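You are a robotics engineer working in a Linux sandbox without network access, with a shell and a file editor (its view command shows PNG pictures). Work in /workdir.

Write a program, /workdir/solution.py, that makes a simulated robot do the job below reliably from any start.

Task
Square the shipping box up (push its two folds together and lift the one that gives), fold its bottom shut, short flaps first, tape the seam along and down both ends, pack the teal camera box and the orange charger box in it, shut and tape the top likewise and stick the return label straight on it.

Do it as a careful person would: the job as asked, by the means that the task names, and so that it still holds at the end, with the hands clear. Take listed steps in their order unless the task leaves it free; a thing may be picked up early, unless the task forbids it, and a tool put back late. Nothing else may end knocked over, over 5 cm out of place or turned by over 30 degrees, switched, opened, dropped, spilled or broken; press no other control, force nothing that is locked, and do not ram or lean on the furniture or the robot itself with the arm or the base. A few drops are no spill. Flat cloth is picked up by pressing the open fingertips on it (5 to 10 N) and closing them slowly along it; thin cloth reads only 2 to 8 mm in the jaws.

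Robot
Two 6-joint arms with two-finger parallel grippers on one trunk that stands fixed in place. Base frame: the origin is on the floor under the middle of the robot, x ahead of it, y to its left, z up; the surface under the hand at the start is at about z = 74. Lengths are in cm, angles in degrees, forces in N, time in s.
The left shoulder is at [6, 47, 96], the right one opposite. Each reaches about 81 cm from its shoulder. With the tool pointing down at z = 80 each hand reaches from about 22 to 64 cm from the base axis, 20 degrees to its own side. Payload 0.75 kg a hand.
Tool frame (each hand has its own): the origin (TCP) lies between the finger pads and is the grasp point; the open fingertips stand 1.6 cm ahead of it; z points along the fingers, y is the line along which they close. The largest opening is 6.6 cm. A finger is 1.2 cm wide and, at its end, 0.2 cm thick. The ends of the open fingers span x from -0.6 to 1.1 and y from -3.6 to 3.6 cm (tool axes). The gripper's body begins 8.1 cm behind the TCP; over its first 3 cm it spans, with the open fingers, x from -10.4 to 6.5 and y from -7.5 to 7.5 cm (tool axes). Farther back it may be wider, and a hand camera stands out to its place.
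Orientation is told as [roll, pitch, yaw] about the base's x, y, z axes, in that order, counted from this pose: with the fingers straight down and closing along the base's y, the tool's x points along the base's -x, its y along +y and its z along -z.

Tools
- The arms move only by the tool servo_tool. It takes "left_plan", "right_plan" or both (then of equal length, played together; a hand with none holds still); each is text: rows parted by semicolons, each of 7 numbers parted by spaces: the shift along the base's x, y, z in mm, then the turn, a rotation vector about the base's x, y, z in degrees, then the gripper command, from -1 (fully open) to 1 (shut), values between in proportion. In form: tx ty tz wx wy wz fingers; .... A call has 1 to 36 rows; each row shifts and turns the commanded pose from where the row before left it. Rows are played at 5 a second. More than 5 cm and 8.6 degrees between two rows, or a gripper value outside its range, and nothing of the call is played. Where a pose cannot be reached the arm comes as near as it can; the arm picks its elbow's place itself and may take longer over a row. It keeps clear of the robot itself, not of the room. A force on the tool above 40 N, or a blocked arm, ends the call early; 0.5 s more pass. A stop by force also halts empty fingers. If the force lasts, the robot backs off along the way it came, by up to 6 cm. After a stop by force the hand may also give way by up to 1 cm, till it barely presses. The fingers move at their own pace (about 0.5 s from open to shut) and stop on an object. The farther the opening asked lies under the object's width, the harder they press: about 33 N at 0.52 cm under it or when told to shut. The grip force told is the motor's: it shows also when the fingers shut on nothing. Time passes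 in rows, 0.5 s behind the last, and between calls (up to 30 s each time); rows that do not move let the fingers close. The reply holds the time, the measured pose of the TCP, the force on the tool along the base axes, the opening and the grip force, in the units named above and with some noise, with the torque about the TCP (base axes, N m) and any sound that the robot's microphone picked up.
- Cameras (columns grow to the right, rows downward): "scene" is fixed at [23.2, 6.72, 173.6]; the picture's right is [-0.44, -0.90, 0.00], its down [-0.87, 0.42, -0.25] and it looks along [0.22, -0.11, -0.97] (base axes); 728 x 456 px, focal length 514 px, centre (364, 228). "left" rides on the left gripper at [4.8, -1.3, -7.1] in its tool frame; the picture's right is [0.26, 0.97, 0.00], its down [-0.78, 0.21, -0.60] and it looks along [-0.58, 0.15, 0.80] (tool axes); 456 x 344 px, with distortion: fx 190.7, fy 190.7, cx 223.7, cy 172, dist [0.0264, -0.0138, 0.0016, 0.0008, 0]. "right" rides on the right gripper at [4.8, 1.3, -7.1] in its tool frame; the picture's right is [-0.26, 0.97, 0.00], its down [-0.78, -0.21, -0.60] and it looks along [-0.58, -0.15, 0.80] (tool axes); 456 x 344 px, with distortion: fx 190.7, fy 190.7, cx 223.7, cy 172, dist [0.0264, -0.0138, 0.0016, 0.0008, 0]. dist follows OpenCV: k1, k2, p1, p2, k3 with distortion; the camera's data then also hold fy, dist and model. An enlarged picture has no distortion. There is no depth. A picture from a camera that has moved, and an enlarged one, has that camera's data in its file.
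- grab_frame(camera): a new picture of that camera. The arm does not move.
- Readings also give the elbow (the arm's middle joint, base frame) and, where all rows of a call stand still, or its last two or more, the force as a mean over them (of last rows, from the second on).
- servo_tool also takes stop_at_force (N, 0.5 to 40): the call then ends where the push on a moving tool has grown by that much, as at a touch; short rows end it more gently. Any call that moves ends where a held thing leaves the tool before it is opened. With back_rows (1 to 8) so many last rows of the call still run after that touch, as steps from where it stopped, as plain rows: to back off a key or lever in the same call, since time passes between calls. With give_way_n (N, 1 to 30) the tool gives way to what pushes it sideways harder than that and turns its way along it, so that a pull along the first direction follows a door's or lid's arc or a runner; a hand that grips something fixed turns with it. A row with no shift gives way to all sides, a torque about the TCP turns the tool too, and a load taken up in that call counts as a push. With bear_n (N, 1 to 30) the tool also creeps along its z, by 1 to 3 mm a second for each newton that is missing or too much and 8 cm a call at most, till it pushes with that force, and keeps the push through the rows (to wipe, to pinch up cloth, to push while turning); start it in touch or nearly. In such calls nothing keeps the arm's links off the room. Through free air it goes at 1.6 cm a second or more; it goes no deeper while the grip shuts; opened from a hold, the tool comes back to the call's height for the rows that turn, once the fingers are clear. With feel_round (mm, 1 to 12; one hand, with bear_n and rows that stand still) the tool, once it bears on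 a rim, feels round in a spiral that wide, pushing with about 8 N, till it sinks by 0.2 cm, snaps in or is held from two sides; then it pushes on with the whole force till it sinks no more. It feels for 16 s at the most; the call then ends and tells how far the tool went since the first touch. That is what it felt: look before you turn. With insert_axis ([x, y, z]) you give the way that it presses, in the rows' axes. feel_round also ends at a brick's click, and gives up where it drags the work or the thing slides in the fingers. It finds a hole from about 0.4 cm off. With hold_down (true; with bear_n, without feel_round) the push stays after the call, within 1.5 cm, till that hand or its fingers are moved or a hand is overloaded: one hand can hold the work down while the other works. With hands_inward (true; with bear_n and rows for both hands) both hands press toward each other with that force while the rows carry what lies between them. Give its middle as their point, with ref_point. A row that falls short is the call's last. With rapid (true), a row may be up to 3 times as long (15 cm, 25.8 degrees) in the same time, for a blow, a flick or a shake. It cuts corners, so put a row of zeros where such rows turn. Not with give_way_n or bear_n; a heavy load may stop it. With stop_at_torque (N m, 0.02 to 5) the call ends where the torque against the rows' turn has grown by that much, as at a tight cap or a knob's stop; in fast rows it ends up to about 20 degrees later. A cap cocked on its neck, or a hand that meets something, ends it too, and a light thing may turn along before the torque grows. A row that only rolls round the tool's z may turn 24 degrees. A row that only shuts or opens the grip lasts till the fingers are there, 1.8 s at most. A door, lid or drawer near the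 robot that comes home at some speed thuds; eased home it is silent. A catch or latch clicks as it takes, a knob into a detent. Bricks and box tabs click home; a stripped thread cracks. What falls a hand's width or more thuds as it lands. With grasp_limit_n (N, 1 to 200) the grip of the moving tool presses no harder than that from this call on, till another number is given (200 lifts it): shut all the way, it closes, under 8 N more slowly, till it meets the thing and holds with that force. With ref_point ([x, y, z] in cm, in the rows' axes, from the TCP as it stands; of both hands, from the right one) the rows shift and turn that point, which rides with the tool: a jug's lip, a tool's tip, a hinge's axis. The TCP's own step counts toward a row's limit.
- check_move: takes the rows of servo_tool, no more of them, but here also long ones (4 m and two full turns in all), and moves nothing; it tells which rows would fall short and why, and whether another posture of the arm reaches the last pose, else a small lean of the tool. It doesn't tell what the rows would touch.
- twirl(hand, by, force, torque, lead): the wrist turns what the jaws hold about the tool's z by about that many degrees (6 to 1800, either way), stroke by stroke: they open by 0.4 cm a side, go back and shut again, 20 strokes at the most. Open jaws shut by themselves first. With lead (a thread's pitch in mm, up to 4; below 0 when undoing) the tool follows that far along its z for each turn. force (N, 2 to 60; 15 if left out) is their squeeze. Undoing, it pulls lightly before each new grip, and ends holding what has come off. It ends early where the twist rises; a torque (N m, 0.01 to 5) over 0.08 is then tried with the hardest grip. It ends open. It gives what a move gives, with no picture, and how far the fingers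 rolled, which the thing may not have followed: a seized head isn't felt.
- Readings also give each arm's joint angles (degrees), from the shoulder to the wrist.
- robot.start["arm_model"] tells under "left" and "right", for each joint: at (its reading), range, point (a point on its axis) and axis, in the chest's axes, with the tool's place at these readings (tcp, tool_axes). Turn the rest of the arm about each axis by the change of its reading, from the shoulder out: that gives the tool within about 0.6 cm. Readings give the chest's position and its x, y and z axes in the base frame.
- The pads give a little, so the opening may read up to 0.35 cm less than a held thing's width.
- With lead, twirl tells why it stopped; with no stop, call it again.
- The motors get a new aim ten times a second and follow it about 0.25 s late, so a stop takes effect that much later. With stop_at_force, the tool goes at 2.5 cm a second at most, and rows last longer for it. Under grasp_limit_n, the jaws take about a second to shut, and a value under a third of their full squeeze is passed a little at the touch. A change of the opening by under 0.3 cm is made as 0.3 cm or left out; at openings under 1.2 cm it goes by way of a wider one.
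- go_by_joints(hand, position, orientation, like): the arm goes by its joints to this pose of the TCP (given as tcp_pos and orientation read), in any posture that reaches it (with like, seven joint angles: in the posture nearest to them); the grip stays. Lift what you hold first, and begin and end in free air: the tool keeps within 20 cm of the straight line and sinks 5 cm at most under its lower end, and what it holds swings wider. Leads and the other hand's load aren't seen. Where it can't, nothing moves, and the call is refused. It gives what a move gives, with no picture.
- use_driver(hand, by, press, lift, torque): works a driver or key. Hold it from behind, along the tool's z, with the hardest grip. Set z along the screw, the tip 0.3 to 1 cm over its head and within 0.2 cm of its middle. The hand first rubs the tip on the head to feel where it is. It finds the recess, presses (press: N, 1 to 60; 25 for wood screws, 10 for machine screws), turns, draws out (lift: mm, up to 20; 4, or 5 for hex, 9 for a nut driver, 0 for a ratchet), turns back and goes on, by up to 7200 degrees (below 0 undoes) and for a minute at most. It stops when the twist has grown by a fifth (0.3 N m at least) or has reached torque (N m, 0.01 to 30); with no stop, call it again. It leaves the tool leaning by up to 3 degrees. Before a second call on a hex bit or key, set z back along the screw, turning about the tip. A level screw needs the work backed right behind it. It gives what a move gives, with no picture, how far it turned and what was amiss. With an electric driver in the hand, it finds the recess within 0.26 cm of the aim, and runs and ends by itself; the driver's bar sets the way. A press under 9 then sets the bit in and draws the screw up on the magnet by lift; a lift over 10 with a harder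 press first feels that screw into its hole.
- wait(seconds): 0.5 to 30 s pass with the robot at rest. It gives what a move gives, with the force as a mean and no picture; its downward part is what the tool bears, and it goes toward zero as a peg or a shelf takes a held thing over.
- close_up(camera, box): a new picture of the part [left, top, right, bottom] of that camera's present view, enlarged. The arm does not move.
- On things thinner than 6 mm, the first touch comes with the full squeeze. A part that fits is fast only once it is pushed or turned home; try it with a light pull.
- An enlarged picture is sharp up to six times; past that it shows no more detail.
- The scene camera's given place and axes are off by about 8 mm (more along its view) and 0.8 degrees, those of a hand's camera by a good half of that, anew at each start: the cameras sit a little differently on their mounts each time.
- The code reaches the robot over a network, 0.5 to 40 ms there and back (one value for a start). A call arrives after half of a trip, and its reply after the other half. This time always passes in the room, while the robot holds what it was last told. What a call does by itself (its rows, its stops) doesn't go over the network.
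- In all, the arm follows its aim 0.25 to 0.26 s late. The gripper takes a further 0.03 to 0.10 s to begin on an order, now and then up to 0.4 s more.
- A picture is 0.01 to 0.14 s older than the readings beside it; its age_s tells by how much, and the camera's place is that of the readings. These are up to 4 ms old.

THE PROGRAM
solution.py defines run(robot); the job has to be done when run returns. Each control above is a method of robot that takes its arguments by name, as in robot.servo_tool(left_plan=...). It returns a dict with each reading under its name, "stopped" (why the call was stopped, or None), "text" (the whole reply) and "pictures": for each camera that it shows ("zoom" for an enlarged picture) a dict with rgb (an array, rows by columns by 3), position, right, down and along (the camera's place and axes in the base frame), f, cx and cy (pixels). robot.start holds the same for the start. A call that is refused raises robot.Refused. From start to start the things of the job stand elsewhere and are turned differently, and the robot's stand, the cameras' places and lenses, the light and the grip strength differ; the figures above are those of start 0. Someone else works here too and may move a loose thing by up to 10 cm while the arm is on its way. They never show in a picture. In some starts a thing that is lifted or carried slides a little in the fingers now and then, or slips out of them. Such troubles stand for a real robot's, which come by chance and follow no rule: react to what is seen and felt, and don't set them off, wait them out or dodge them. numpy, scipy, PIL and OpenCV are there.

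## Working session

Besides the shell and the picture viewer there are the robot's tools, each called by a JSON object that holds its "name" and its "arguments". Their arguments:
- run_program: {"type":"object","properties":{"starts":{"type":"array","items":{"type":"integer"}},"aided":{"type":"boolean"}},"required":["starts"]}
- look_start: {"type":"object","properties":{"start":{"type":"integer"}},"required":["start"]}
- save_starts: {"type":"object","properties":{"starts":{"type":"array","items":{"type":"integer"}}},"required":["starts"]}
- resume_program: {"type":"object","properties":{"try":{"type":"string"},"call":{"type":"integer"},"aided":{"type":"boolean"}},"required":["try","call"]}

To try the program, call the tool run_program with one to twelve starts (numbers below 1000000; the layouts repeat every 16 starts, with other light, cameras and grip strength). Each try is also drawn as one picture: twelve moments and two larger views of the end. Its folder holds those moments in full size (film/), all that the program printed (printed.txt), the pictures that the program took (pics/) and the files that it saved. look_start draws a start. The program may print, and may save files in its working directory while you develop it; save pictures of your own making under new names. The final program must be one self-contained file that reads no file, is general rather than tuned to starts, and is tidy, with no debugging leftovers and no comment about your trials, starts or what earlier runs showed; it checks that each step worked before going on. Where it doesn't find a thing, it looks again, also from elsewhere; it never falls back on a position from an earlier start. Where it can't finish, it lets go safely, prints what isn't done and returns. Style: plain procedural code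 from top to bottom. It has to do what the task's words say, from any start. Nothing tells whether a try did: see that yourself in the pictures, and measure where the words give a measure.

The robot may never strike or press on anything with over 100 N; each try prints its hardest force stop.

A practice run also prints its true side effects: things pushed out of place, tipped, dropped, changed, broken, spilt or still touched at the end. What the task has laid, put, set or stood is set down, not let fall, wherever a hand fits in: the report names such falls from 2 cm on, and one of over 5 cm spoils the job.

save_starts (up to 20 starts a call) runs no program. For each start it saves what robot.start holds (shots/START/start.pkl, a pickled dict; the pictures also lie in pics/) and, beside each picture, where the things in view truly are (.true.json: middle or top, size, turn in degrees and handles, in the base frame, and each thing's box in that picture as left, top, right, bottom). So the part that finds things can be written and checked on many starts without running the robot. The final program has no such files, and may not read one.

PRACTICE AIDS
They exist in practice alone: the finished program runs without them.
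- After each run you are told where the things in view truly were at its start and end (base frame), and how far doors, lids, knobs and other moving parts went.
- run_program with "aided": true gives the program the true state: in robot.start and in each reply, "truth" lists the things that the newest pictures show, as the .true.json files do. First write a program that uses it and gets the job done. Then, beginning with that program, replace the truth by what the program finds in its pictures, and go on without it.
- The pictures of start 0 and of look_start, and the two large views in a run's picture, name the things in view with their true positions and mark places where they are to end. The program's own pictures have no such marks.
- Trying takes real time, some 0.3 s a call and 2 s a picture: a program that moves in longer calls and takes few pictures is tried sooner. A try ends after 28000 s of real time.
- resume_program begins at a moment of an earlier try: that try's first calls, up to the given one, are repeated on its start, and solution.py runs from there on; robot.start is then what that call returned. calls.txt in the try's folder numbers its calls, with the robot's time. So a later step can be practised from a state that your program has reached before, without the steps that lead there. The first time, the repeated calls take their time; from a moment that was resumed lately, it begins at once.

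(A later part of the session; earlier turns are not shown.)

```bash
cd /workdir; cat dev/see.py dev/job.py
```

```text
BOX, TEAL, ORANGE, LABEL, GUN = 'shipping box', 'teal camera box', 'orange charger box', 'return label', 'tape gun'
CAMERAS = ('scene', *HANDS)
SIZES = {TEAL: (11.5, 5, 4.2), ORANGE: (9, 5, 3.4)}
HEIGHTS = {TEAL: 4.2, ORANGE: 3.4, LABEL: 7.6, GUN: 5.8}
RADIUS = {BOX: 22, TEAL: 13, ORANGE: 13, LABEL: 14, GUN: 20}
ENOUGH = {BOX: .17, TEAL: .22, ORANGE: .22, LABEL: .22, GUN: .2}      # how clearly a thing's edges have to show
FOOTPRINTS = {LABEL: [((2.9, 0), (5.3, 5.9), 0), (0, (5.7, 3.8), 0)], GUN: [((3.7, -1.1), 0, 5.4)]}    # middle, half size, round rim


# ---------------------------------------------------------------- where the things are

def shape_of(name):
    if name == BOX:
        return box_shape(**S['box'])
    if name in SIZES:
        length, width, height = S['size'][name]
        return shaped(slab((-length / 2, length / 2), (-width / 2, width / 2), (0, height)))
    return label_feeder() if name == LABEL else tape_gun()


def frame(name=BOX):
    """A thing's place on the table, its own level x axis, and the level axis to the right of that."""
    c, yaw = S['at'][name]
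    return c, heading(yaw), heading(yaw - 90)


def middle_of(name):
    c, u, _ = frame(name)
    if name != BOX:
        return c + 4 * Z
    return c + .8 * S['box']['rim'] * Z if S['box']['rim'] else c + 8 * (Z * sin(S['box']['wall']) - u * cos(S['box']['wall']))


def apart(points, name):
    """How far these points are from a thing's footprint; below zero inside it."""
    c, u, v = frame(name)
    gaps = []
    for middle, half, rim in FOOTPRINTS.get(name) or [(0, np.array(S['size'][name][:2]) / 2, 0)]:
        beyond = np.abs((points - c) @ np.column_stack([u, v]) - middle) - half
        gaps.append(np.linalg.norm(np.maximum(beyond, 0), axis=-1) + np.minimum(beyond.max(-1), 0) - rim)
    return np.min(gaps, axis=0)


def table_shade(shot):
    if 'shade' not in shot:
        seen = colours(shot, np.array([44, 0, S['table']]) + grid(45, 1.5))
        wood = seen[np.abs(seen[:, 1] - .4) < .2]
        shot['shade'] = np.median(wood, axis=0) if len(wood) else np.array([5, .38, 0])
    return shot['shade']


def coloured(name, shots):
    """A test that tells at which places the top of a small box would show its colour, or the white of glare."""
    def test(places):
        tops = places[:, None] + grid(1.4, 1.4) + S['size'][name][2] * Z
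        votes = np.zeros(len(places), bool)
        for shot in shots:
            light, red, _ = np.moveaxis(colours(shot, tops) - table_shade(shot), -1, 0)
            votes |= (red < -.4 if name == TEAL else (red > .15) | (red > -.45) & (light > .2)).sum(1) >= 3
        others = [other for other in (LABEL, TEAL, ORANGE) if other != name and other in S['found']]
        return votes & np.all([places[:, 0] < S['foot'](places[:, 1])] + [apart(places, other) > 1.5 for other in others], axis=0)
    return test


def read_walls(shots, c, yaw):
    """Set the walls' angle that suits the pictures best; gives the box's place with it."""
    slides = np.arange(-5, 5.1, .25)[:, None] * heading(yaw)
    angles = [a for a in S['box']['wall'] + np.arange(-20, 20.1, 2) if a > 2]
    fits = np.array([sum(match(shots, shape, c, yaw, level, slides)[0] for level in (1, 2))
                     for a in angles for shape in [box_shape(**dict(S['box'], wall=a))]])
    i, j = np.unravel_index(fits.argmax(), fits.shape)
    S['box']['wall'] = angles[i]
    return c + slides[j]


def read_flap(shots, c, yaw, k):
    """Set the angle of a flap that suits best what the box's other edges leave unexplained."""
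    box = S['box']
    faces = box_faces(**box)
    others = faces[:4 + k] + faces[5 + k:]
    shots = [without(shot, shaped(faces, others), c, yaw) for shot in shots]

    def fit(flaps):
        faces = box_faces(**dict(box, flaps=flaps))
        shape = shaped(faces, faces[4 + k:5 + k])
        likely = 3 * np.exp(-((flaps[k] - box['flaps'][k]) / 20) ** 2)
        return likely + sum(match(shots, shape, c, yaw, level)[2][0] for level in (1, 2))
    box['flaps'] = max(((*box['flaps'][:k], a, *box['flaps'][k + 1:]) for a in range(-111, 150 if k % 2 else 105, 3)), key=fit)


def tape_shows(shots, c, yaw):
    """Tell whether a strip of tape lies flat along the seam."""
    found = [locate(shots, tape_strip(S['box']['rim'] + up), c, yaw, 1.5, 5) for up in (-.2, .15, .5)]
    return any(clear > .36 and abs((at - c) @ heading(yaw - 90)) < 2 for at, _, clear, _ in found)


def find(name, shots, reach, turns, flaps=None):
    """Look for a thing in these pictures, near where it should be; tells whether it shows clearly.

    With flaps, the angles of the box's walls and of these of its flaps are read, too."""
    before = dict(S['box'])
    for wall in (before['wall'], *((65, 115) if before['rim'] else (5, 40, 80)))[:1 if flaps is None else 9]:
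        S['box'] = dict(before, wall=wall)
        c, yaw, clear, seen = locate(shots, shape_of(name), *S['at'][name], reach, turns, coloured(name, shots) if name in SIZES else None)
        if flaps is not None:
            for _ in range(2):
                c, yaw, *_ = locate(shots, shape_of(name), read_walls(shots, c, yaw), yaw, 1, 4)
            S['taped'] = min(before['flaps'][::2]) > 20 and tape_shows(shots, c, yaw)
            for k in flaps:
                if S['taped']:
                    S['box']['flaps'] = CLOSED
                elif k % 2 == 0 or max(S['box']['flaps'][::2]) < 35:
                    read_flap(shots, c, yaw, k)
            c, yaw, clear, seen = locate(shots, shape_of(name), c, yaw, 1, 2)
        if clear > ENOUGH[name] and seen * len(shots) > .55:
            S['at'][name] = c, yaw
            S['found'].add(name)
            return True
    S['box'] = before
    return False


def views(point, radius, cameras, free):
    """Ever more pictures of a place: by these cameras, by the others, then by the free hands from other places."""
    shots = []
    for k, group in enumerate((cameras, [camera for camera in CAMERAS if camera not in cameras], ('scene', *free), ('scene', *free))):
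        for hand in free * (k > 1):
            peer(hand, point, (HOME, INWARD)[k - 2])
        if set(group) & set(free):
            call('wait', seconds=.5)
        shots += filter(None, [look(camera, point, radius + 4 * k) for camera in group])
        if group and shots:
            yield shots


def see(name, cameras=('scene',), free=(), reach=11.5, turns=25, flaps=None):
    """Find a thing anew; those of the cameras that ride on free hands are first turned toward it."""
    point = middle_of(name)
    for hand in free:
        if hand in cameras:
            peer(hand, point)
    for k, shots in enumerate(views(point, RADIUS[name], cameras, free)):
        if find(name, shots, reach + (8 if name in SIZES else 2) * k, min(turns * (1 + k), max(turns, 90)), flaps):
            return frame(name)
    raise Amiss('the %s is not to be seen' % name)


def see_box(free=HANDS):
    """Find the box and how its walls and flaps stand; the flap that a hand is holding down is taken to be shut."""
    flaps = (2,) if not S['box']['rim'] else (0, 2, 1, 3) if free == HANDS else (0,)
    return see(BOX, ('scene', *free), free, flaps=flaps)


def still_there(name, *cameras):
    """Make sure that a thing has not been moved while the arms were on their way."""
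    c, yaw = S['at'][name]
    shots = list(filter(None, [look(camera, middle_of(name), RADIUS[name]) for camera in cameras or ('scene',)]))
    if shots:
        here, _, clear, seen = locate(shots, shape_of(name), c, yaw, 1.5, 4)
        if clear > ENOUGH[name] and np.linalg.norm(here - c) < (1.3 if name == BOX else .7) or seen * len(shots) < .4:
            return
        if name in SIZES or find(name, shots, 11.5, 25) and np.linalg.norm(S['at'][name][0] - c) > 1.3:
            raise Amiss('the %s has been moved' % name)
        S['at'][name] = c, yaw


def table_edge(shots, c, out):
    """How far along this direction from the base axis the table is seen to reach, from c on."""
    offsets = np.arange(2, 45, .3)
    points = c + offsets[:, None, None] * out + np.arange(-20, 20.1)[:, None] * np.cross(out, Z)
    woody = np.hstack([np.exp(-(((colours(shot, points) - table_shade(shot)) / [.7, .14, .1]) ** 2).sum(-1)) for shot in shots])
    last = np.cumsum(np.nansum(woody - .3, axis=1) - .1).argmax()
    step = np.nansum(woody[:-4] - woody[4:], axis=1) * (np.abs(offsets[2:-2] - offsets[last]) < 6)
    return c @ out + offsets[step.argmax() + 2 if step.max() > 10 else last]


def survey():
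    """Learn the cameras' and the arms' errors, and find the table, the flat box, the small boxes and the label."""
    earlier = calibrate()
    plane = np.linalg.lstsq(S['leaflet'] * [0, 1, 1] + X, S['leaflet'][:, 0], rcond=None)[0]
    S.update(table=74., found=set(), strayed=(FREE, 0.), size=dict(SIZES), box=dict(rim=None, wall=3.2, flaps=FLAT),
             passes={ON_FLAPS: 0, UPRIGHT: 0}, foot=np.poly1d([plane[1], plane[0] + 74 * plane[2]]))
    left, middle = np.array([46, 18, 74.]), np.array([45, -11, 74.])
    S['at'] = {BOX: (middle, 90), LABEL: (left + 12 * X, 0), TEAL: (left - 5 * X, 0), ORANGE: (left - 7 * X, 0),
               GUN: (np.array([47, -51, 74.]), 10)}
    peer('left', left)
    peer('right', middle)
    call('wait', seconds=.5)
    shots = list(filter(None, [look(*view) for view in (('scene', left, 27), ('left', left, 29), ('scene', middle, 27), ('right', middle, 29))]))
    for name, reach, turns in ((BOX, 18, 35), (LABEL, 20, 40), (TEAL, 24, 90), (ORANGE, 24, 90)):
        if not find(name, shots, reach, turns):
            see(name, CAMERAS, HANDS, reach, turns)
    S['near'], S['far left'] = -table_edge(shots, np.array([40, 0, 74.]), -X), table_edge(shots, left + 6 * X, Y)
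    nudges = (grid(.45, .15)[:, None] + np.arange(-1.3, 1.31, .1)[:, None] * Z).reshape(-1, 3)
    best = {name: nudges[match(shots + earlier, shape_of(name), *S['at'][name], 2, nudges)[2].argmax()] for name in S['found']}
    S['table'] += np.median([nudge[2] for nudge in best.values()])
    for name, (c, yaw) in S['at'].items():
        S['at'][name] = np.append((c + best.get(name, 0))[:2], S['table']), yaw


def follow(name, *cameras):
    """Take up a small shift of a thing that the hands are working on, if the pictures show it."""
    shots = list(filter(None, [look(camera, middle_of(name), RADIUS[name]) for camera in cameras]))
    if shots:
        find(name, shots, 3, 6)
    return frame(name)


def label_waits():
    """Tell whether the white label shows on its dark feeder."""
    c, u, _ = frame(LABEL)
    for shots in views(middle_of(LABEL), RADIUS[LABEL], ('scene',), ()):
        lights = np.concatenate([colours(shot, c + 2 * u + 7.5 * Z + grid(3, .5))[:, 0] - table_shade(shot)[0] for shot in shots])
        if np.isfinite(lights).sum() > 15:
            return bool(np.nanmedian(lights) > -.4)
    return None


def label_on_box():
    """By how many degrees the label is seen to lie askew on the box; None where it doesn't show there."""
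    c, u, v = frame()
    middle, sheet = c - 4.2 * v, shaped([], slab((-5.7, 5.7), (-3.8, 3.8), (0, S['box']['rim'] + .2))[:1])
    for shots in views(middle_of(BOX), RADIUS[BOX], CAMERAS, HANDS):
        at, yaw, clear, _ = locate(shots, sheet, middle, bearing(u), 5, 35)
        if clear > ENOUGH[LABEL] + .1:
            return abs(yaw - bearing(u))
    return None
FLAT_HEADINGS = (96, 90, 84)


# ---------------------------------------------------------------- the job

def room_for(wish, yaws, clear, borne, wrists=()):
    """The box's place and heading, near those wished for, at which there is room for a piece of work.

    Given in the box's axes are points that have to stay clear, to lie on the table, and to be reached by the left wrist."""
    places = np.append(wish, S['table']) + grid(14, .5)

    def costs(yaw):
        at = lambda points: places[:, None] + np.reshape(points, (-1, 3)) @ [heading(yaw), heading(yaw - 90), Z]
        x, y, z = np.moveaxis(at(clear) - S['table'] * Z, -1, 0)
        lacks = (x + 1 - S['foot'](y) - .7 * z, (2 - apart(at(clear), LABEL)) * (z < 9), (1.5 - apart(at(clear), GUN)) * (z < 7),
                 (21 - x) * (z < 10), S['near'] + 1 - at(borne)[..., 0], np.linalg.norm(at(wrists) - S['shoulder']['left'], axis=-1) - 57)
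        return np.linalg.norm(places[:, :2] - wish, axis=1) + .3 * abs(yaw - yaws[0]) + 6 * sum(lack.max(1, initial=0) for lack in lacks)
    yaw = min(yaws, key=lambda yaw: costs(yaw).min())
    return places[costs(yaw).argmin()], yaw


def rectangle(length, width, z):
    return [(i * length / 2, j * width / 2, z) for i, j in ((1, 1), (1, 0), (1, -1), (0, -1), (-1, -1), (-1, 0), (-1, 1), (0, 1))]


def standing_room(wish, yaw, clear=(), wrists=(), borne=22.4):
    return room_for(wish, (yaw,), rectangle(22.4, 16.4, 0) + list(clear), rectangle(borne, 8, 0), wrists)


def folding_place():
    return standing_room((42, -6), 160, borne=17)


def expect(good, trouble):
    if not good:
        raise Amiss(trouble)


def off_by(name, to, yaw):
    """How far a thing is from this pose, with 3 degrees counting as a centimetre."""
    return max(np.linalg.norm((S['at'][name][0] - to)[:2]), abs(wrap(S['at'][name][1] - yaw, 180)) / 3)


def see_item(name):
    return see(name, ('scene', 'left'), ('left',), turns=90)


def make_room():
    """Set the small boxes aside where they are in the way of the work."""
    for name in sorted(SIZES, key=lambda name: -S['at'][name][0][1]):
        c, u, v = see_item(name)
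        length, width, _ = S['size'][name]
        if c[1] - abs(u[1]) * length / 2 - abs(v[1]) * width / 2 < 22 or apart(c, LABEL) < 7:
            places = np.array([(x, y, S['table']) for x in np.arange(max(S['near'] + 5, 30), 52) for y in np.arange(28, 40)])
            spots = places[:, None] + rectangle(width, length, 0)
            room = np.minimum.reduce([apart(spots, TEAL if name == ORANGE else ORANGE).min(1) - 3, apart(spots, LABEL).min(1) - 5,
                                      S['far left'] - places[:, 1] - 7])
            to = places[np.argmin(np.linalg.norm(places[:, :2] - [36, 28], axis=1) + .3 * np.linalg.norm(places - c, axis=1)
                                  - 8 * np.minimum(room, 0))]
            set_aside(name, to, 90)
            see_item(name)
            expect(off_by(name, to, 90) < 4, 'the %s is not where it was to be set' % name)
    see_box()


def loosen_creases():
    """Slide the flat box to where both hands can work on it, and bend a flap up to lift its upper wall by."""
    if long_flaps()['left'] > -55:
        to, yaw = flat_room((43.5, -3), FLAT_HEADINGS, False)
        slide_flat(*flat_room(to[:2], (yaw, *FLAT_HEADINGS, 102, 108), True), stay=True)
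        bend_back_flap()
        see_box()
    expect(long_flaps()['left'] <= -55, 'the flap does not stand up')


def square_up():
    for _ in range(4):
        if S['box']['wall'] < 20:
            c, yaw = S['at'][BOX]
            to, yaw = flat_room(c[:2], (np.clip(yaw, 84, 98), *FLAT_HEADINGS), False)
            if off_by(BOX, to, yaw) > (2 if S['box']['wall'] < 7 else 4):
                slide_flat(to, yaw)
        if S['box']['wall'] < 7:
            crack_walls()
            see_box()
        if 7 <= S['box']['wall'] < 70:
            push_folds()
            see_box()
    expect(70 <= S['box']['wall'] <= 110, 'the box is not square')


def stand_box():
    if not S['box']['rim']:
        stand_up(*standing_room((39, -6), 83))
        see_box()
    to, yaw = folding_place()
    if off_by(BOX, to, yaw) > 4:
        carry(to, yaw)
        see_box()
    expect(off_by(BOX, to, yaw) < 5, 'the box does not stand in its place')


def fold_bottom_short_flaps():
    near, far = S['box']['flaps'][1::2]
    if max(near, far) < 12 or near < 50 and far < 30 and off_by(BOX, *folding_place()) > 2:
        crease_short_flaps(*folding_place())
        see_box()
    if min(S['box']['flaps'][1::2]) < 86:
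        fold_short_flaps(False)
        see_box()
    expect(min(S['box']['flaps'][1::2]) >= 86, 'a short flap has sprung up')


def taping_place():
    rim = S['box']['rim']
    return standing_room((42, -11) if rim > UPRIGHT else (44, -11.5), 174, clear=[(-24, 0, rim + 6), (21, 0, 0)])


def tape():
    """With the left hand on the shut flaps, tape the seam."""
    see_box(free=('right',))
    expect(long_flaps()['right'] >= 70, 'the long flaps are not shut')
    S['passes'][S['box']['rim']] += use_gun(tape_seam)
    move(left=[(None, None, None, FREE), (S['goal']['left'][0] + 4 * Z + 4 * frame()[2],)])
    if np.linalg.norm(S['strayed'][0]) > 3.5 or abs(S['strayed'][1]) > 20:
        use_gun(lambda: True)
    see_box()
    expect(S['passes'][S['box']['rim']] >= 1, 'the tape has not run all the way')
    expect(S['taped'], 'no tape shows on the seam')


def seal_bottom():
    shut_bottom(*taping_place())
    tape()


def turn_upright():
    if S['box']['rim'] > UPRIGHT:
        clear = [(-8.5, 17, 4), (-8.5, 22, 4), (-2, 22, 5), (13, 0, 0)]
        turn_over(*room_for((38, -8), (178, 182), rectangle(22.4, 16.4, 0) + clear, rectangle(17, 8, 0), [(10.7, 8.2, 35.4)]))
        see_box()


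def open_top():
    spread_long_flaps(*standing_room((S['near'] + 13, 1), 180, clear=[(15, 0, 0)], wrists=[(-1.1, 3.8, 24)]), -62)
    see_box()
    expect(max(long_flaps().values()) < -12, 'the long flaps stand in the way')


def pack_item(name, slot, cant):
    if not inside(name):
        see_item(name)
        pack(name, slot, cant)
        see_box()
        see(name, CAMERAS, (), 4, 20)
    expect(inside(name), 'the %s is not in the box' % name)


def inside(name):
    c, u, v = frame()
    return abs((S['at'][name][0] - c) @ u) < 10 and abs((S['at'][name][0] - c) @ v) < 6


def pack_teal():
    pack_item(TEAL, 4.8, 13)


def pack_orange():
    pack_item(ORANGE, -1.1, 0)


def seal_top():
    to, yaw = taping_place()
    if off_by(BOX, to, yaw) > 1.5:
        spread_long_flaps(to, yaw)
        see_box()
    shut_top()
    tape()


def put_label():
    see(LABEL, ('scene', 'left'), ('left',))
    if label_waits() is not False:
        stick_label(take_label())
    park(*HANDS)
    see_box()
    askew = label_on_box()
    expect(askew is not None, 'the label does not show on the box')
    if askew > 10:
        print('The label lies askew by %.0f degrees.' % askew)


JOB = ((survey, 'find the things'), (make_room, 'make room'), (loosen_creases, 'loosen the creases'), (square_up, 'square the box up'),
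       (stand_box, 'stand it on end'), (fold_bottom_short_flaps, 'fold the short bottom flaps'), (seal_bottom, 'shut and tape the bottom'),
       (turn_upright, 'turn the box over'), (open_top, 'open the top'), (pack_teal, 'pack the teal camera box'),
       (pack_orange, 'pack the orange charger box'), (seal_top, 'shut and tape the top'), (put_label, 'stick the label on'))


def attempt(step, times=4):
    """Try a step a few times, letting go and looking at the box anew after each trouble; tells whether it worked."""
    for tries in range(times):
        try:
            if tries:
                let_go()
                if step is not survey:
                    see_box()
            step()
            return True
        except (Amiss, S['robot'].Refused) as trouble:
            print('Trouble:', trouble)
    return False


def run(robot):
    begin(robot)
    for k, (step, _) in enumerate(JOB):
        if not attempt(step):
            print('Not done:', '; '.join(what for _, what in JOB[k:]))
            break
    attempt(let_go)


def flat_room(wish, yaws, wedging):
    """Where the flat box has room for a finger to get under its flap, or for its folds to be pushed."""
    rim = [(11, 0, 0), (11, 6, 0), *((along, 13.1, 0) for along in (11, 2, -8, -18, -27))]
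    if wedging:
        return room_for(wish, yaws, rim + [(-16, -21, 5)], [(-16, -14.3, 0)], [(12.9, 0, 17.7)])
    return room_for(wish, yaws, rim + [(-30, 3, 0), (-31.5, 5, 4), (19, 5.5, 7), (19, 10, 8), (25, 1, 3), (-3, -19, 5)], [(-16, -5, 0), (-8.3, -9, 0)],
                    [(12.9, 0, 17.7), (10.1, -5.4, 17.1)])


def slide_flat(to, yaw, stay=False):
    """Slide the flat box to this place; with stay, the left hand goes on holding it there."""
    for near in (1.8, 2.2, 3):
        pinned = drag_flat(to, yaw) and stay
        if pinned:
            see_box(free=('right',))
            if off_by(BOX, to, yaw) < near:
                return
        let_go()
        see_box()
        if not stay and off_by(BOX, to, yaw) < near:
            return
    raise Amiss('the flat box does not slide to its place')


def use_gun(work):
    """Take the tape gun, do this work with it, and lay it back in its place; gives what the work gives."""
    for _ in range(3):
        see_gun()
        home = [now - strayed for now, strayed in zip(S['at'][GUN], S['strayed'])]
        try:
            take_gun()
            return work()
        except Amiss as trouble:
            print('Trouble:', trouble)
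            if S['held']:
                return 0
            let_go('right')
        finally:
            if S['held']:
                return_gun(*home)
                see_gun()
                S['strayed'] = [now - was for now, was in zip(S['at'][GUN], home)]
    raise Amiss('the tape gun cannot be taken')


def see_gun():
    return see(GUN, ('scene', 'right'), ('right',))
```

```bash
cd /workdir; sed -n 1,330p dev/steps.py
```

```text
TAKE, GRASP = turn(Y, 97), turn(Y, 94)      # the tool's axes in those of the tape gun: as it lies, as it hangs
HOLD = np.array([.8, -1.7, -6.5])           # the TCP in the gun's axes
NOSE = GRASP.T @ ([0, -5, 14] - HOLD)       # the gun's roller in the tool's axes
ON_FLAPS, UPRIGHT = 18.1, 10.3              # the height of the box's upper rim as it stands on its open flaps, and upright
CARD = (.1, .6)                             # what a pinched flap reads in the jaws


def lean(toward, degrees):
    """The way the fingers point when they lean by so much from straight down toward this level direction."""
    return toward * sin(degrees) - Z * cos(degrees)


def leeway(pos, axes, *things):
    """How far the open hand stays from these things."""
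    points = pos + OUTLINE @ axes.T
    return min(np.maximum(apart(points, name), points[:, 2] - S['table'] - HEIGHTS[name]).min() for name in things)


def merit(hand, way, enough=5):
    """How well a hand gets through these poses, by the slack of its joints and by how far it stays from the feeder and the gun."""
    return min(posture(hand, way)[1], enough) + 5 * min(2.5, *(leeway(*place[:2], LABEL, GUN) for place in way))


def either_roll(hand, tips, z, **side):
    """Of the two ways to roll the tool about z, the one that suits these fingertip places better."""
    axes = tool(z, **side)
    return max((axes, axes @ np.diag([-1, -1, 1])),
               key=lambda a: min(posture(hand, [(at_tip(t, a), a) for t in tips])[1], 15) - 20 * a[2, 0])


def drag_flat(to, yaw):
    """Press on the flat box with both hands and slide it to its place; the left hand stays on it.

    Where that hand doesn't reach the middle of the upper wall, it makes do with a nearer spot; tells whether it did reach."""
    c, u, v = frame()
    spin = turn(Z, wrap(yaw - bearing(u)))

    def pressing(hand, spot, toward, slant):
        axes = either_roll(hand, [c + spot, to + spin @ spot], lean(toward, slant), y=np.cross(toward, Z))
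        return [(at_tip(place + m @ spot + up * Z, m @ axes), m @ axes)
                for place, m, up in ((c, np.eye(3), 10), (c, np.eye(3), 1.2), (to, spin, 1.2))]
    inward = unit((to - S['shoulder']['left']) * [1, 1, 0])
    choices = [pressing('left', spot, toward, 40) for spot, toward in ((-u, -u), (-u, inward), (7 * u - 2 * v, inward), (9 * u - 9 * v, inward))]
    ways = dict(left=max(choices, key=lambda way: min(posture('left', way)[1], 5)), right=pressing('right', 2 * v - 20 * u, u, 15))
    ready(**ways)
    still_there(BOX)
    move(**{hand: [(way[1][0] + 4 * Z, None, OPEN), (way[1][0] + 1.2 * Z,)] for hand, way in ways.items()}, step=2)
    heights = {hand: touch(hand)[2] for hand in HANDS}
    ends = {hand: np.append(way[2][0][:2], heights[hand]) for hand, way in ways.items()}
    move(**{hand: [(None, None, None, -8 * Z), (ends[hand], way[2][1])] for hand, way in ways.items()}, step=1.2, twist=3)
    for _ in range(3):
        lags = {hand: (ends[hand] - pose(hand)[0]) * [1, 1, 0] for hand in HANDS}
        if max(map(np.linalg.norm, lags.values())) > .5:
            move(**{hand: [(S['goal'][hand][0] + .8 * lags[hand],)] for hand in HANDS}, step=.5)
    move(**{hand: [((S['goal'][hand][0] + ends[hand]) / 2,)] for hand in HANDS})
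    S['at'][BOX] = to, yaw
    go('right', push=FREE)
    move(right=[(S['goal']['right'][0] + 10 * Z,)], left=[(None, None, None, -20 * Z)])
    return ways['left'] is choices[0]


def pinning(c, u, v):
    """The poses in which the right fingertips come down on the lower long flap of the flat box."""
    pin = c - 8.3 * u - 8.3 * v
    ways = [[(at_tip(pin + off, axes), axes) for off in (5 * Z - 3 * v, 1.6 * Z, .4 * Z)]
            for slant in (42, 38, 35, 32, 29, 26, 23) for axes in [tool(lean(unit(v + .3 * u), slant), x=-u)]]
    return max(ways, key=lambda way: min(posture('right', way)[1], 3))[:2]


def bend_back_flap():
    """Wedge a finger under the upper long flap on the robot's side and bend it back till it stands up by itself."""
    c, u, v = frame()
    edge, hinge = c - 16 * u - 13.1 * v, c - 16 * u - 5.1 * v + .9 * Z

    def wedging(point, slant):
        axes = tool(lean(v, slant), x=-u)
        return at_tip(point, axes) + 3.3 * axes[:, 1] * np.sign(axes[2, 1]), axes
    slant = max(range(50, 21, -4), key=lambda slant: min(posture('right', [wedging(edge - 1.2 * v + up * Z, slant) for up in (6, -.4)])[1], 3))
    at, axes = lambda point: wedging(point, slant)[0], wedging(edge, slant)[1]
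    ready(right=[(at(edge - 8 * u + 15 * Z), axes), (at(edge), axes), (at(edge + 12 * v + 6 * Z), axes)])
    move(right=[(at(edge - 1.2 * v + 6 * Z), None, OPEN), (at(edge - 1.2 * v + 1.2 * Z),)], step=2)
    down = touch('right')
    off = Z * (down - at(edge))[2]
    go('right', down + .8 * Z)
    for ahead in (0, .6, 1.2, 1.8, 2.3):
        creep('right', down + .42 * Z + ahead * v, Z)
    move(right=[(down + .9 * Z + 2.3 * v,), (down + Z + 3.7 * v,)], step=.3)
    arc = lambda a: at(hinge + 6 * (Z * sin(a) - v * cos(a))) + off
    move(right=[(arc(a),) for a in range(10, 161, 10)], step=1.1)
    call('wait', seconds=3)
    move(right=[(arc(a),) for a in (140, 120, 100, 80)] + [(arc(60) - 3 * v,), (arc(60) - 3 * v + 6 * Z,)], step=2)
    move(left=[(None, None, None, FREE), (S['goal']['left'][0] + 10 * Z + 6 * u,)])
    S['box']['flaps'] = (0, 0, -88, 0)


def crack_walls():
    """Pin the lower flap and lift the upper wall by its flap, so that the stiff new creases give."""
    c, u, v = frame()
    pin, hold = pinning(c, u, v), c - 7 * u - 5.4 * v + 6.8 * Z
    lifted = lambda a: hold + 16 * (u * (1 - cos(a)) + Z * sin(a))
    grasp = max(([(hold - 7 * axes[:, 2], axes), (hold, axes), (lifted(45), axes)]
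                 for slant in (45, 52, 59) for axes in [either_roll('left', [hold], lean(-u, slant), y=v)]),
                key=lambda way: min(posture('left', way)[1], 4))
    axes = grasp[0][1]

    def toward_flap(part, back):
        aslant = turn(np.cross(v, axes[:, 2]), part * np.clip(.5 * (90 + long_flaps()['left']), 0, 13)) @ axes
        return hold - (9.6 + back) * axes[:, 2] + 9.6 * aslant[:, 2], aslant
    ready(right=[(pin[0][0] + 8 * Z, pin[0][1]), *pin], left=grasp)
    still_there(BOX)
    move(right=[(None, None, SHUT), *pin], step=2)
    touch('right')
    go('right', push=-20 * Z)
    move(left=[(*toward_flap(1, 6), gap(6)), toward_flap(1, 0), toward_flap(.4, 0)], step=1.5, twist=4)
    pinch('left', *CARD, 'the flap')
    move(left=[(lifted(a), axes) for a in (0, 5, 10, 20, 30, 45)], step=1.2)
    pinch('left', *CARD, 'the flap')
    go('right', push=FREE)
    move(right=[(S['goal']['right'][0] + Z,), (S['goal']['right'][0] - 4 * v + 5 * Z,)], step=2)
    move(left=[(lifted(a),) for a in (30, 20, 12)], step=1.5)
    set_grip('left', OPEN)
    move(left=[(S['goal']['left'][0] - 9 * axes[:, 2],)], right=[(S['goal']['right'][0] + 6 * Z,)])
    S['box']['wall'] = 10


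def on_fold(knee, u, a, side, forked):
    """The right hand's pose on the rising fold, with the walls at angle a: forked over it, or behind it with the fingers' edges."""
    along = u * cos(a) - Z * sin(a)
    corner = knee - 16 * along - .45 * (u * sin(a) + Z * cos(a))
    if forked:
        tilt = 27 if a <= 90 else math.degrees(math.asin(.42 * sin(a)))
        axes = tool(lean(u, tilt), x=side * np.cross(u, Z))
        tip = corner + 2.5 * (axes[:, 2] if a < 90 - tilt else along) + 3.3 * (u * cos(tilt) + Z * sin(tilt))
    else:
        axes = tool(lean(u, np.interp(a, (10, 45, 90), (20, -2, -24))), x=side * u)
        tip = corner + 2.2 * axes[:, 2] - (.85 * side + .25) * axes[:, 0]
    return at_tip(tip + max(S['table'] + .4 - tip[2], 0) * Z, axes), axes


def push_folds():
    """Push the box's two folds together, so that the right one rises: up to square, or if it is half up, so far past that it stays."""
    c, u, v = frame()
    forked, first = S['box']['wall'] > 27, max(S['box']['wall'] - 4, 6)
    angles = [first] + [a for a in range(16, 107 if forked else 80, 9) if a > first]
    slid = lambda a: (0 if forked else -5) * u * (cos(first) - cos(a))
    shove = lambda a: min(a / 4, 6) * unit((22 + 16 * cos(a)) * u - 16 * sin(a) * Z)
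    shoving = lambda a, side, off=0.: on_fold(c - 11 * u + .35 * Z + slid(a) + off, u, a, side, forked)

    def stopping(a, side, off=0.):
        axes = tool(lean(unit(.15 * v - u), np.interp(a, (50, 106), (28, 49))), x=side * v)
        return at_tip(c + 11.2 * u + slid(a) + off, axes), axes
    rights = {side: [shoving(first, side, off) for off in (12 * Z - 3 * u, Z - 2 * u)]
              + [shoving(a, side) for a in (*angles, 131 if forked else 79)] for side in (-1, 1)}
    lefts = {side: [stopping(first, side, 16 * Z + 4 * u)] + [stopping(a, side) for a in angles] for side in (-1, 1)}
    right, left = (max(ways, key=lambda side: merit(hand, ways[side], 4)) for hand, ways in (('right', rights), ('left', lefts)))
    ready(right=rights[right], left=lefts[left])
    still_there(BOX)
    move(left=[(*stopping(first, left, 1.5 * u + 8 * Z), SHUT), stopping(first, left, 1.5 * u + 1.2 * Z)],
         right=[(*shoving(first, right, 5 * Z - 3 * u), OPEN if forked else gap(5)), shoving(first, right, 2 * Z - 2 * u)], step=2)
    low = ((touch('left') - stopping(first, left)[0])[2] + (0 if forked else .25)) * Z
    go('right', *shoving(first, right, float(forked) * Z - 2 * u))
    for k in range(0, len(angles), 3):
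        move(right=[(*shoving(a, right), None, shove(a)) for a in angles[k:k + 3]],
             left=[(*stopping(a, left, low), None, -(shove(a) @ u) * u - forked * Z) for a in angles[k:k + 3]], step=1.)
    S['at'][BOX], S['box']['wall'] = (c + slid(79), bearing(u)), 78 if forked else 38
    away = [(None, None, None, FREE), stopping(angles[-1], left, 3 * u + 7 * Z), stopping(70, left, 16 * u + 14 * Z)]
    if forked:
        go('right', push=2 * u - 8 * Z)
        move(left=away)
        move(right=[(*shoving(a, right), None, u - 6 * Z) for a in (115, 124, 131)], step=1.)
    call('wait', seconds=25 if forked else 5)
    move(right=[(*shoving(a, right), None, FREE) for a in (range(120, 60, -10) if forked else range(70, 19, -10))], step=1.5)
    move(right=[(S['goal']['right'][0] + 8 * Z - 4 * u,)], left=None if forked else away)


def stand_up(to, yaw):
    """Pinch the right short flap of the lying box and roll the box onto its far end."""
    c, u, v = frame()
    spin, wall = wrap(yaw - bearing(u)), S['box']['wall']
    hold, heel = c - 10.8 * u - 10.2 * v + 11 * (Z * sin(wall) - u * cos(wall)), c + 13.1 * v - 8 * u * cos(wall)

    def rolled(axes, a, up=0.):
        m = turn(Z, spin * a / 90) @ turn(u, a)
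        return heel + (to - 8 * heading(yaw - 90) - heel) * a / 90 + up * Z + m @ (hold - heel), m @ axes

    def way(axes):
        return [(hold - 7 * axes[:, 2] + 6 * Z - 8 * u, axes), (hold - 6 * axes[:, 2], axes)] + [rolled(axes, a, 1.) for a in range(0, 91, 10)]
    axes = max((turn(v, (90 - wall) * part) @ tool(lean(v, slant), x=-Z) for part in (1, .6, .2) for slant in (60, 56, 52, 48, 44)),
               key=lambda axes: min(posture('right', way(axes))[1], 6))
    ready(right=way(axes))
    still_there(BOX)
    move(right=[(hold - 6 * axes[:, 2], None, OPEN), (hold,)], step=2)
    pinch('right', *CARD, 'the short flap')
    move(right=way(axes)[2:], step=1.5, twist=4)
    S['at'][BOX], S['box']['rim'] = (to, yaw), ON_FLAPS
    move(right=[rolled(axes, 90, -.2)], step=.4)
    set_grip('right', gap(4))
    pos, axes = S['goal']['right']
    go('right', pos + 6 * Z, leaning('right', pos + 6 * Z + TIP * axes[:, 2], axes))


def crease_short_flaps(to, yaw):
    """Pinch both short flaps, pull the box square in its place, and bend them in so far that they keep it square."""
    (c, u, _), rim, flaps = frame(), S['box']['rim'], S['box']['flaps']
    first, skew, spin = dict(zip(HANDS, flaps[1::2])), S['box']['wall'] - 90, wrap(yaw - bearing(u))

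    def holding(hand, part, a, back=0., up=0.):
        along = turn(Z, spin * part) @ u
        across = turn(Z, skew * (1 - part)) @ np.cross(along, Z)
        m = turn(across, SIDE[hand] * a)
        axes = tool(lean(-SIDE[hand] * across, 50 if hand == 'left' else 36), x=Z)
        hinge = c + (to - c) * part + SIDE[hand] * 11.2 * along + (2.7 + SIDE[hand] * .5) * across + (rim + up) * Z
        return hinge + m @ (6 * Z - back * axes[:, 2]), m @ axes
    ways = {hand: [holding(hand, 0, a, 7), holding(hand, 0, a)] + [holding(hand, *place, 0, up) for *place, up in
                                                                   ((0, a, .4), (1, a, .4), (1, a, 0), *((1, k, 0) for k in (10, 20, 32)))]
            for hand, a in first.items()}
    ready(**ways)
    still_there(BOX)
    move(**{hand: [(None, None, OPEN), way[1]] for hand, way in ways.items()}, step=2)
    move(**{hand: [(None, None, SHUT)] * 4 for hand in HANDS})
    for hand in HANDS:
        pinch(hand, *CARD, 'a short flap')
    move(**{hand: way[2:5] for hand, way in ways.items()}, step=.7, twist=3)
    S['at'][BOX] = to, yaw
    for k in (5, 6, 7):
        move(**{hand: [(*way[k], None, -3 * SIDE[hand] * heading(yaw))] for hand, way in ways.items()}, step=.4, twist=3)
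    call('wait', seconds=3)
    S['box'].update(wall=90, flaps=(flaps[0], 18, flaps[2], 18))
    move(**{hand: [(*holding(hand, 1, 18), None, FREE), *[(None, None, gap(4))] * 3, holding(hand, 1, 18, 7)] for hand in HANDS}, step=1.5, twist=4)


def on_short_flap(hand, c, u, rim, a, off=0., hold=False):
    """The pose and push of a hand whose shut fingertips bear on its short flap at angle a, or stand off it.

    A hand that is to hold the flap ends near the hinge and leant back, out of the long flaps' way."""
    out = SIDE[hand] * u
    if hold:
        a = min(a, 124)
        radius, slant = np.interp(a, (0, 40, 100), (7, 6, 4.3)), np.interp(a, (0, 100), (30, 44))
    else:
        radius = np.interp(a, (0, 40), (6.4, 5.2) if hand == 'left' else (6.6, 5.5))
        slant = np.interp(a, (0, 90, 150), (30, 22, 0) if hand == 'left' else (8, 12, 0))
    outer = out * cos(a) + Z * sin(a)
    tip = c + 11.2 * out + (2.5 + .7 * hold) * np.cross(u, Z) + (rim - .3) * Z + radius * (Z * cos(a) - out * sin(a)) + (.6 + off) * outer
    axes = tool(lean(-out, slant), x=-out)
    if hand == 'right':
        axes = turn(u, -np.interp(a, (0, 80, 120), (28, 12, 0))) @ axes
    axes = leaning(hand, tip, axes)
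    return at_tip(tip, axes), axes, None, -outer * (0 if off else np.interp(a, (0, 12, 40, 90), (2, 6, 5.5, 3)))


def fold_short_flaps(hold):
    """Push both short flaps in at once, so far down into the box that they spring back to about level.

    With hold, the near flap meets what is packed before that, and the left hand stays on it."""
    (c, u, _), rim, flaps = frame(), S['box']['rim'], S['box']['flaps']
    first = dict(zip(HANDS, np.clip(flaps[1::2], 0, 90)))
    at = lambda hand, a, off=0.: on_short_flap(hand, c, u, rim, max(a, first[hand]), off, hold and hand == 'left')
    angles = range(0, 151, 10)
    ready(**{hand: [(at(hand, 0, 4)[0] + 3 * Z, at(hand, 0, 7)[1])] + [at(hand, a) for a in angles] for hand in HANDS})
    still_there(BOX)
    move(**{hand: [(*at(hand, 0, 4)[:2], SHUT), at(hand, 0, 1)] for hand in HANDS}, step=1.5)
    for part in (angles[:4], angles[4:10], angles[10:]):
        move(**{hand: [at(hand, a) for a in part] for hand in HANDS}, step=.7)
    S['box']['flaps'] = (flaps[0], 96, flaps[2], 96)
    call('wait', seconds=20)
    move(**{hand: [at(hand, a, .1) for a in (140, 120, 100, 90)] + [at(hand, 90, 6), at(hand, 80, 10)]
            for hand in HANDS[hold:]}, step=1.5)
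    if hold:
        go('left', push=-11 * Z)


def on_long_flap(hand, c, u, rim, a, off=0.):
    """The pose and push of a hand whose shut fingertips bear on its long flap at angle a, or stand off it."""
    out = SIDE[hand] * np.cross(u, Z)
    axes = tool(lean(unit(-out - .1 * u), np.interp(a, (-45, 40), (75, 55))), x=-Z)
    radius = np.interp(a, (-40, 0, 40, 90), (6.2, 6.8, 6.4, 5.7) if hand == 'left' else (6.2, 6.5, 5.7, 4.3))
    outer = out * cos(a) + Z * sin(a)
    along = np.interp(a, (30, 80), (2, 5.5 if hand == 'left' else 0))
    tip = c + along * u + 8.2 * out + rim * Z + radius * (Z * cos(a) - out * sin(a)) + (np.interp(a, (40, 90), (.4, .75)) + off) * outer
    return at_tip(tip, axes), axes, None, -outer * (0 if off else np.interp(a, (-40, 0, 80, 90), (1, 2, 4, 6 if rim > UPRIGHT else 10)))


def push_long_flap(hand, rest):
    """Push a long flap down from where it rests, and stay on it."""
    c, u, v = frame()
    at = lambda a, off=0.: on_long_flap(hand, c, u, S['box']['rim'], a, off)
    way = [at(a) for a in (*np.arange(rest, 85, 10), 90)]
    ready(**{hand: [(at(rest, 5)[0] + 5 * Z + 3 * SIDE[hand] * v, way[0][1]), *way]})
    move(**{hand: [(*at(rest, 4)[:2], SHUT), at(rest, 1)]}, step=1.5)
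    for part in filter(None, (way[:4], way[4:])):
        move(**{hand: part}, step=.5)


def hold_seam():
    """Move the left fingertips onto the seam, where they hold both long flaps, and take the right hand away."""
    S['box']['flaps'] = CLOSED
    c, u, v = frame()
    for _ in range(3):
        here, spot = S['goal']['left'][0], on_long_flap('left', c, u, S['box']['rim'], 90)[0] - 4.2 * v
        if abs((spot - here) @ v) > .7:
            move(left=[(here + 1.1 * Z, None, None, FREE), (spot + 1.1 * Z,), (spot, None, None, -5 * Z)], step=.5)
            c, u, v = follow(BOX, 'scene')
    here = S['goal']['right'][0]
    move(right=[(here + .7 * Z - v, None, None, FREE), (here + 3 * Z - 4 * v,), (here + 10 * Z - 8 * v,)], step=1.5)
    go('left', push=-10 * Z)


def shut_bottom(to, yaw):
    """Crease the long flaps of the light, empty box, and fold them one after the other while the other hand holds it."""
    rests, most, pinched = long_flaps(), dict(right=55, left=-5), {}
    if rests['left'] < 0:
        at = pinch_long_flaps(most, to, yaw)
        for hand, far in most.items():
            move(**{hand: [at(hand, a) for a in np.linspace(rests[hand], far, 7)]}, step=.6, twist=4)
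            call('wait', seconds=10 if hand == 'right' else 1)
            rests[hand] = .55 * far + .45 * rests[hand]
            pinched[hand] = min(rests[hand], 10)
            move(**{hand: [(*at(hand, pinched[hand]), None, -5 * Z if hand == 'right' else FREE)]}, step=1.5, twist=5)
    for hand in HANDS:
        if pinched:
            move(**{hand: [(None, None, None, FREE), *[(None, None, gap(4.5))] * 3, at(hand, pinched[hand], 7)]}, step=1.5)
        push_long_flap(hand, min(rests[hand], 25))
    hold_seam()


def shut_top():
    """Fold the short flaps in, and the right long flap onto the one that the left hand holds; then the left long flap."""
    rests = long_flaps()
    if rests['right'] < 35:
```

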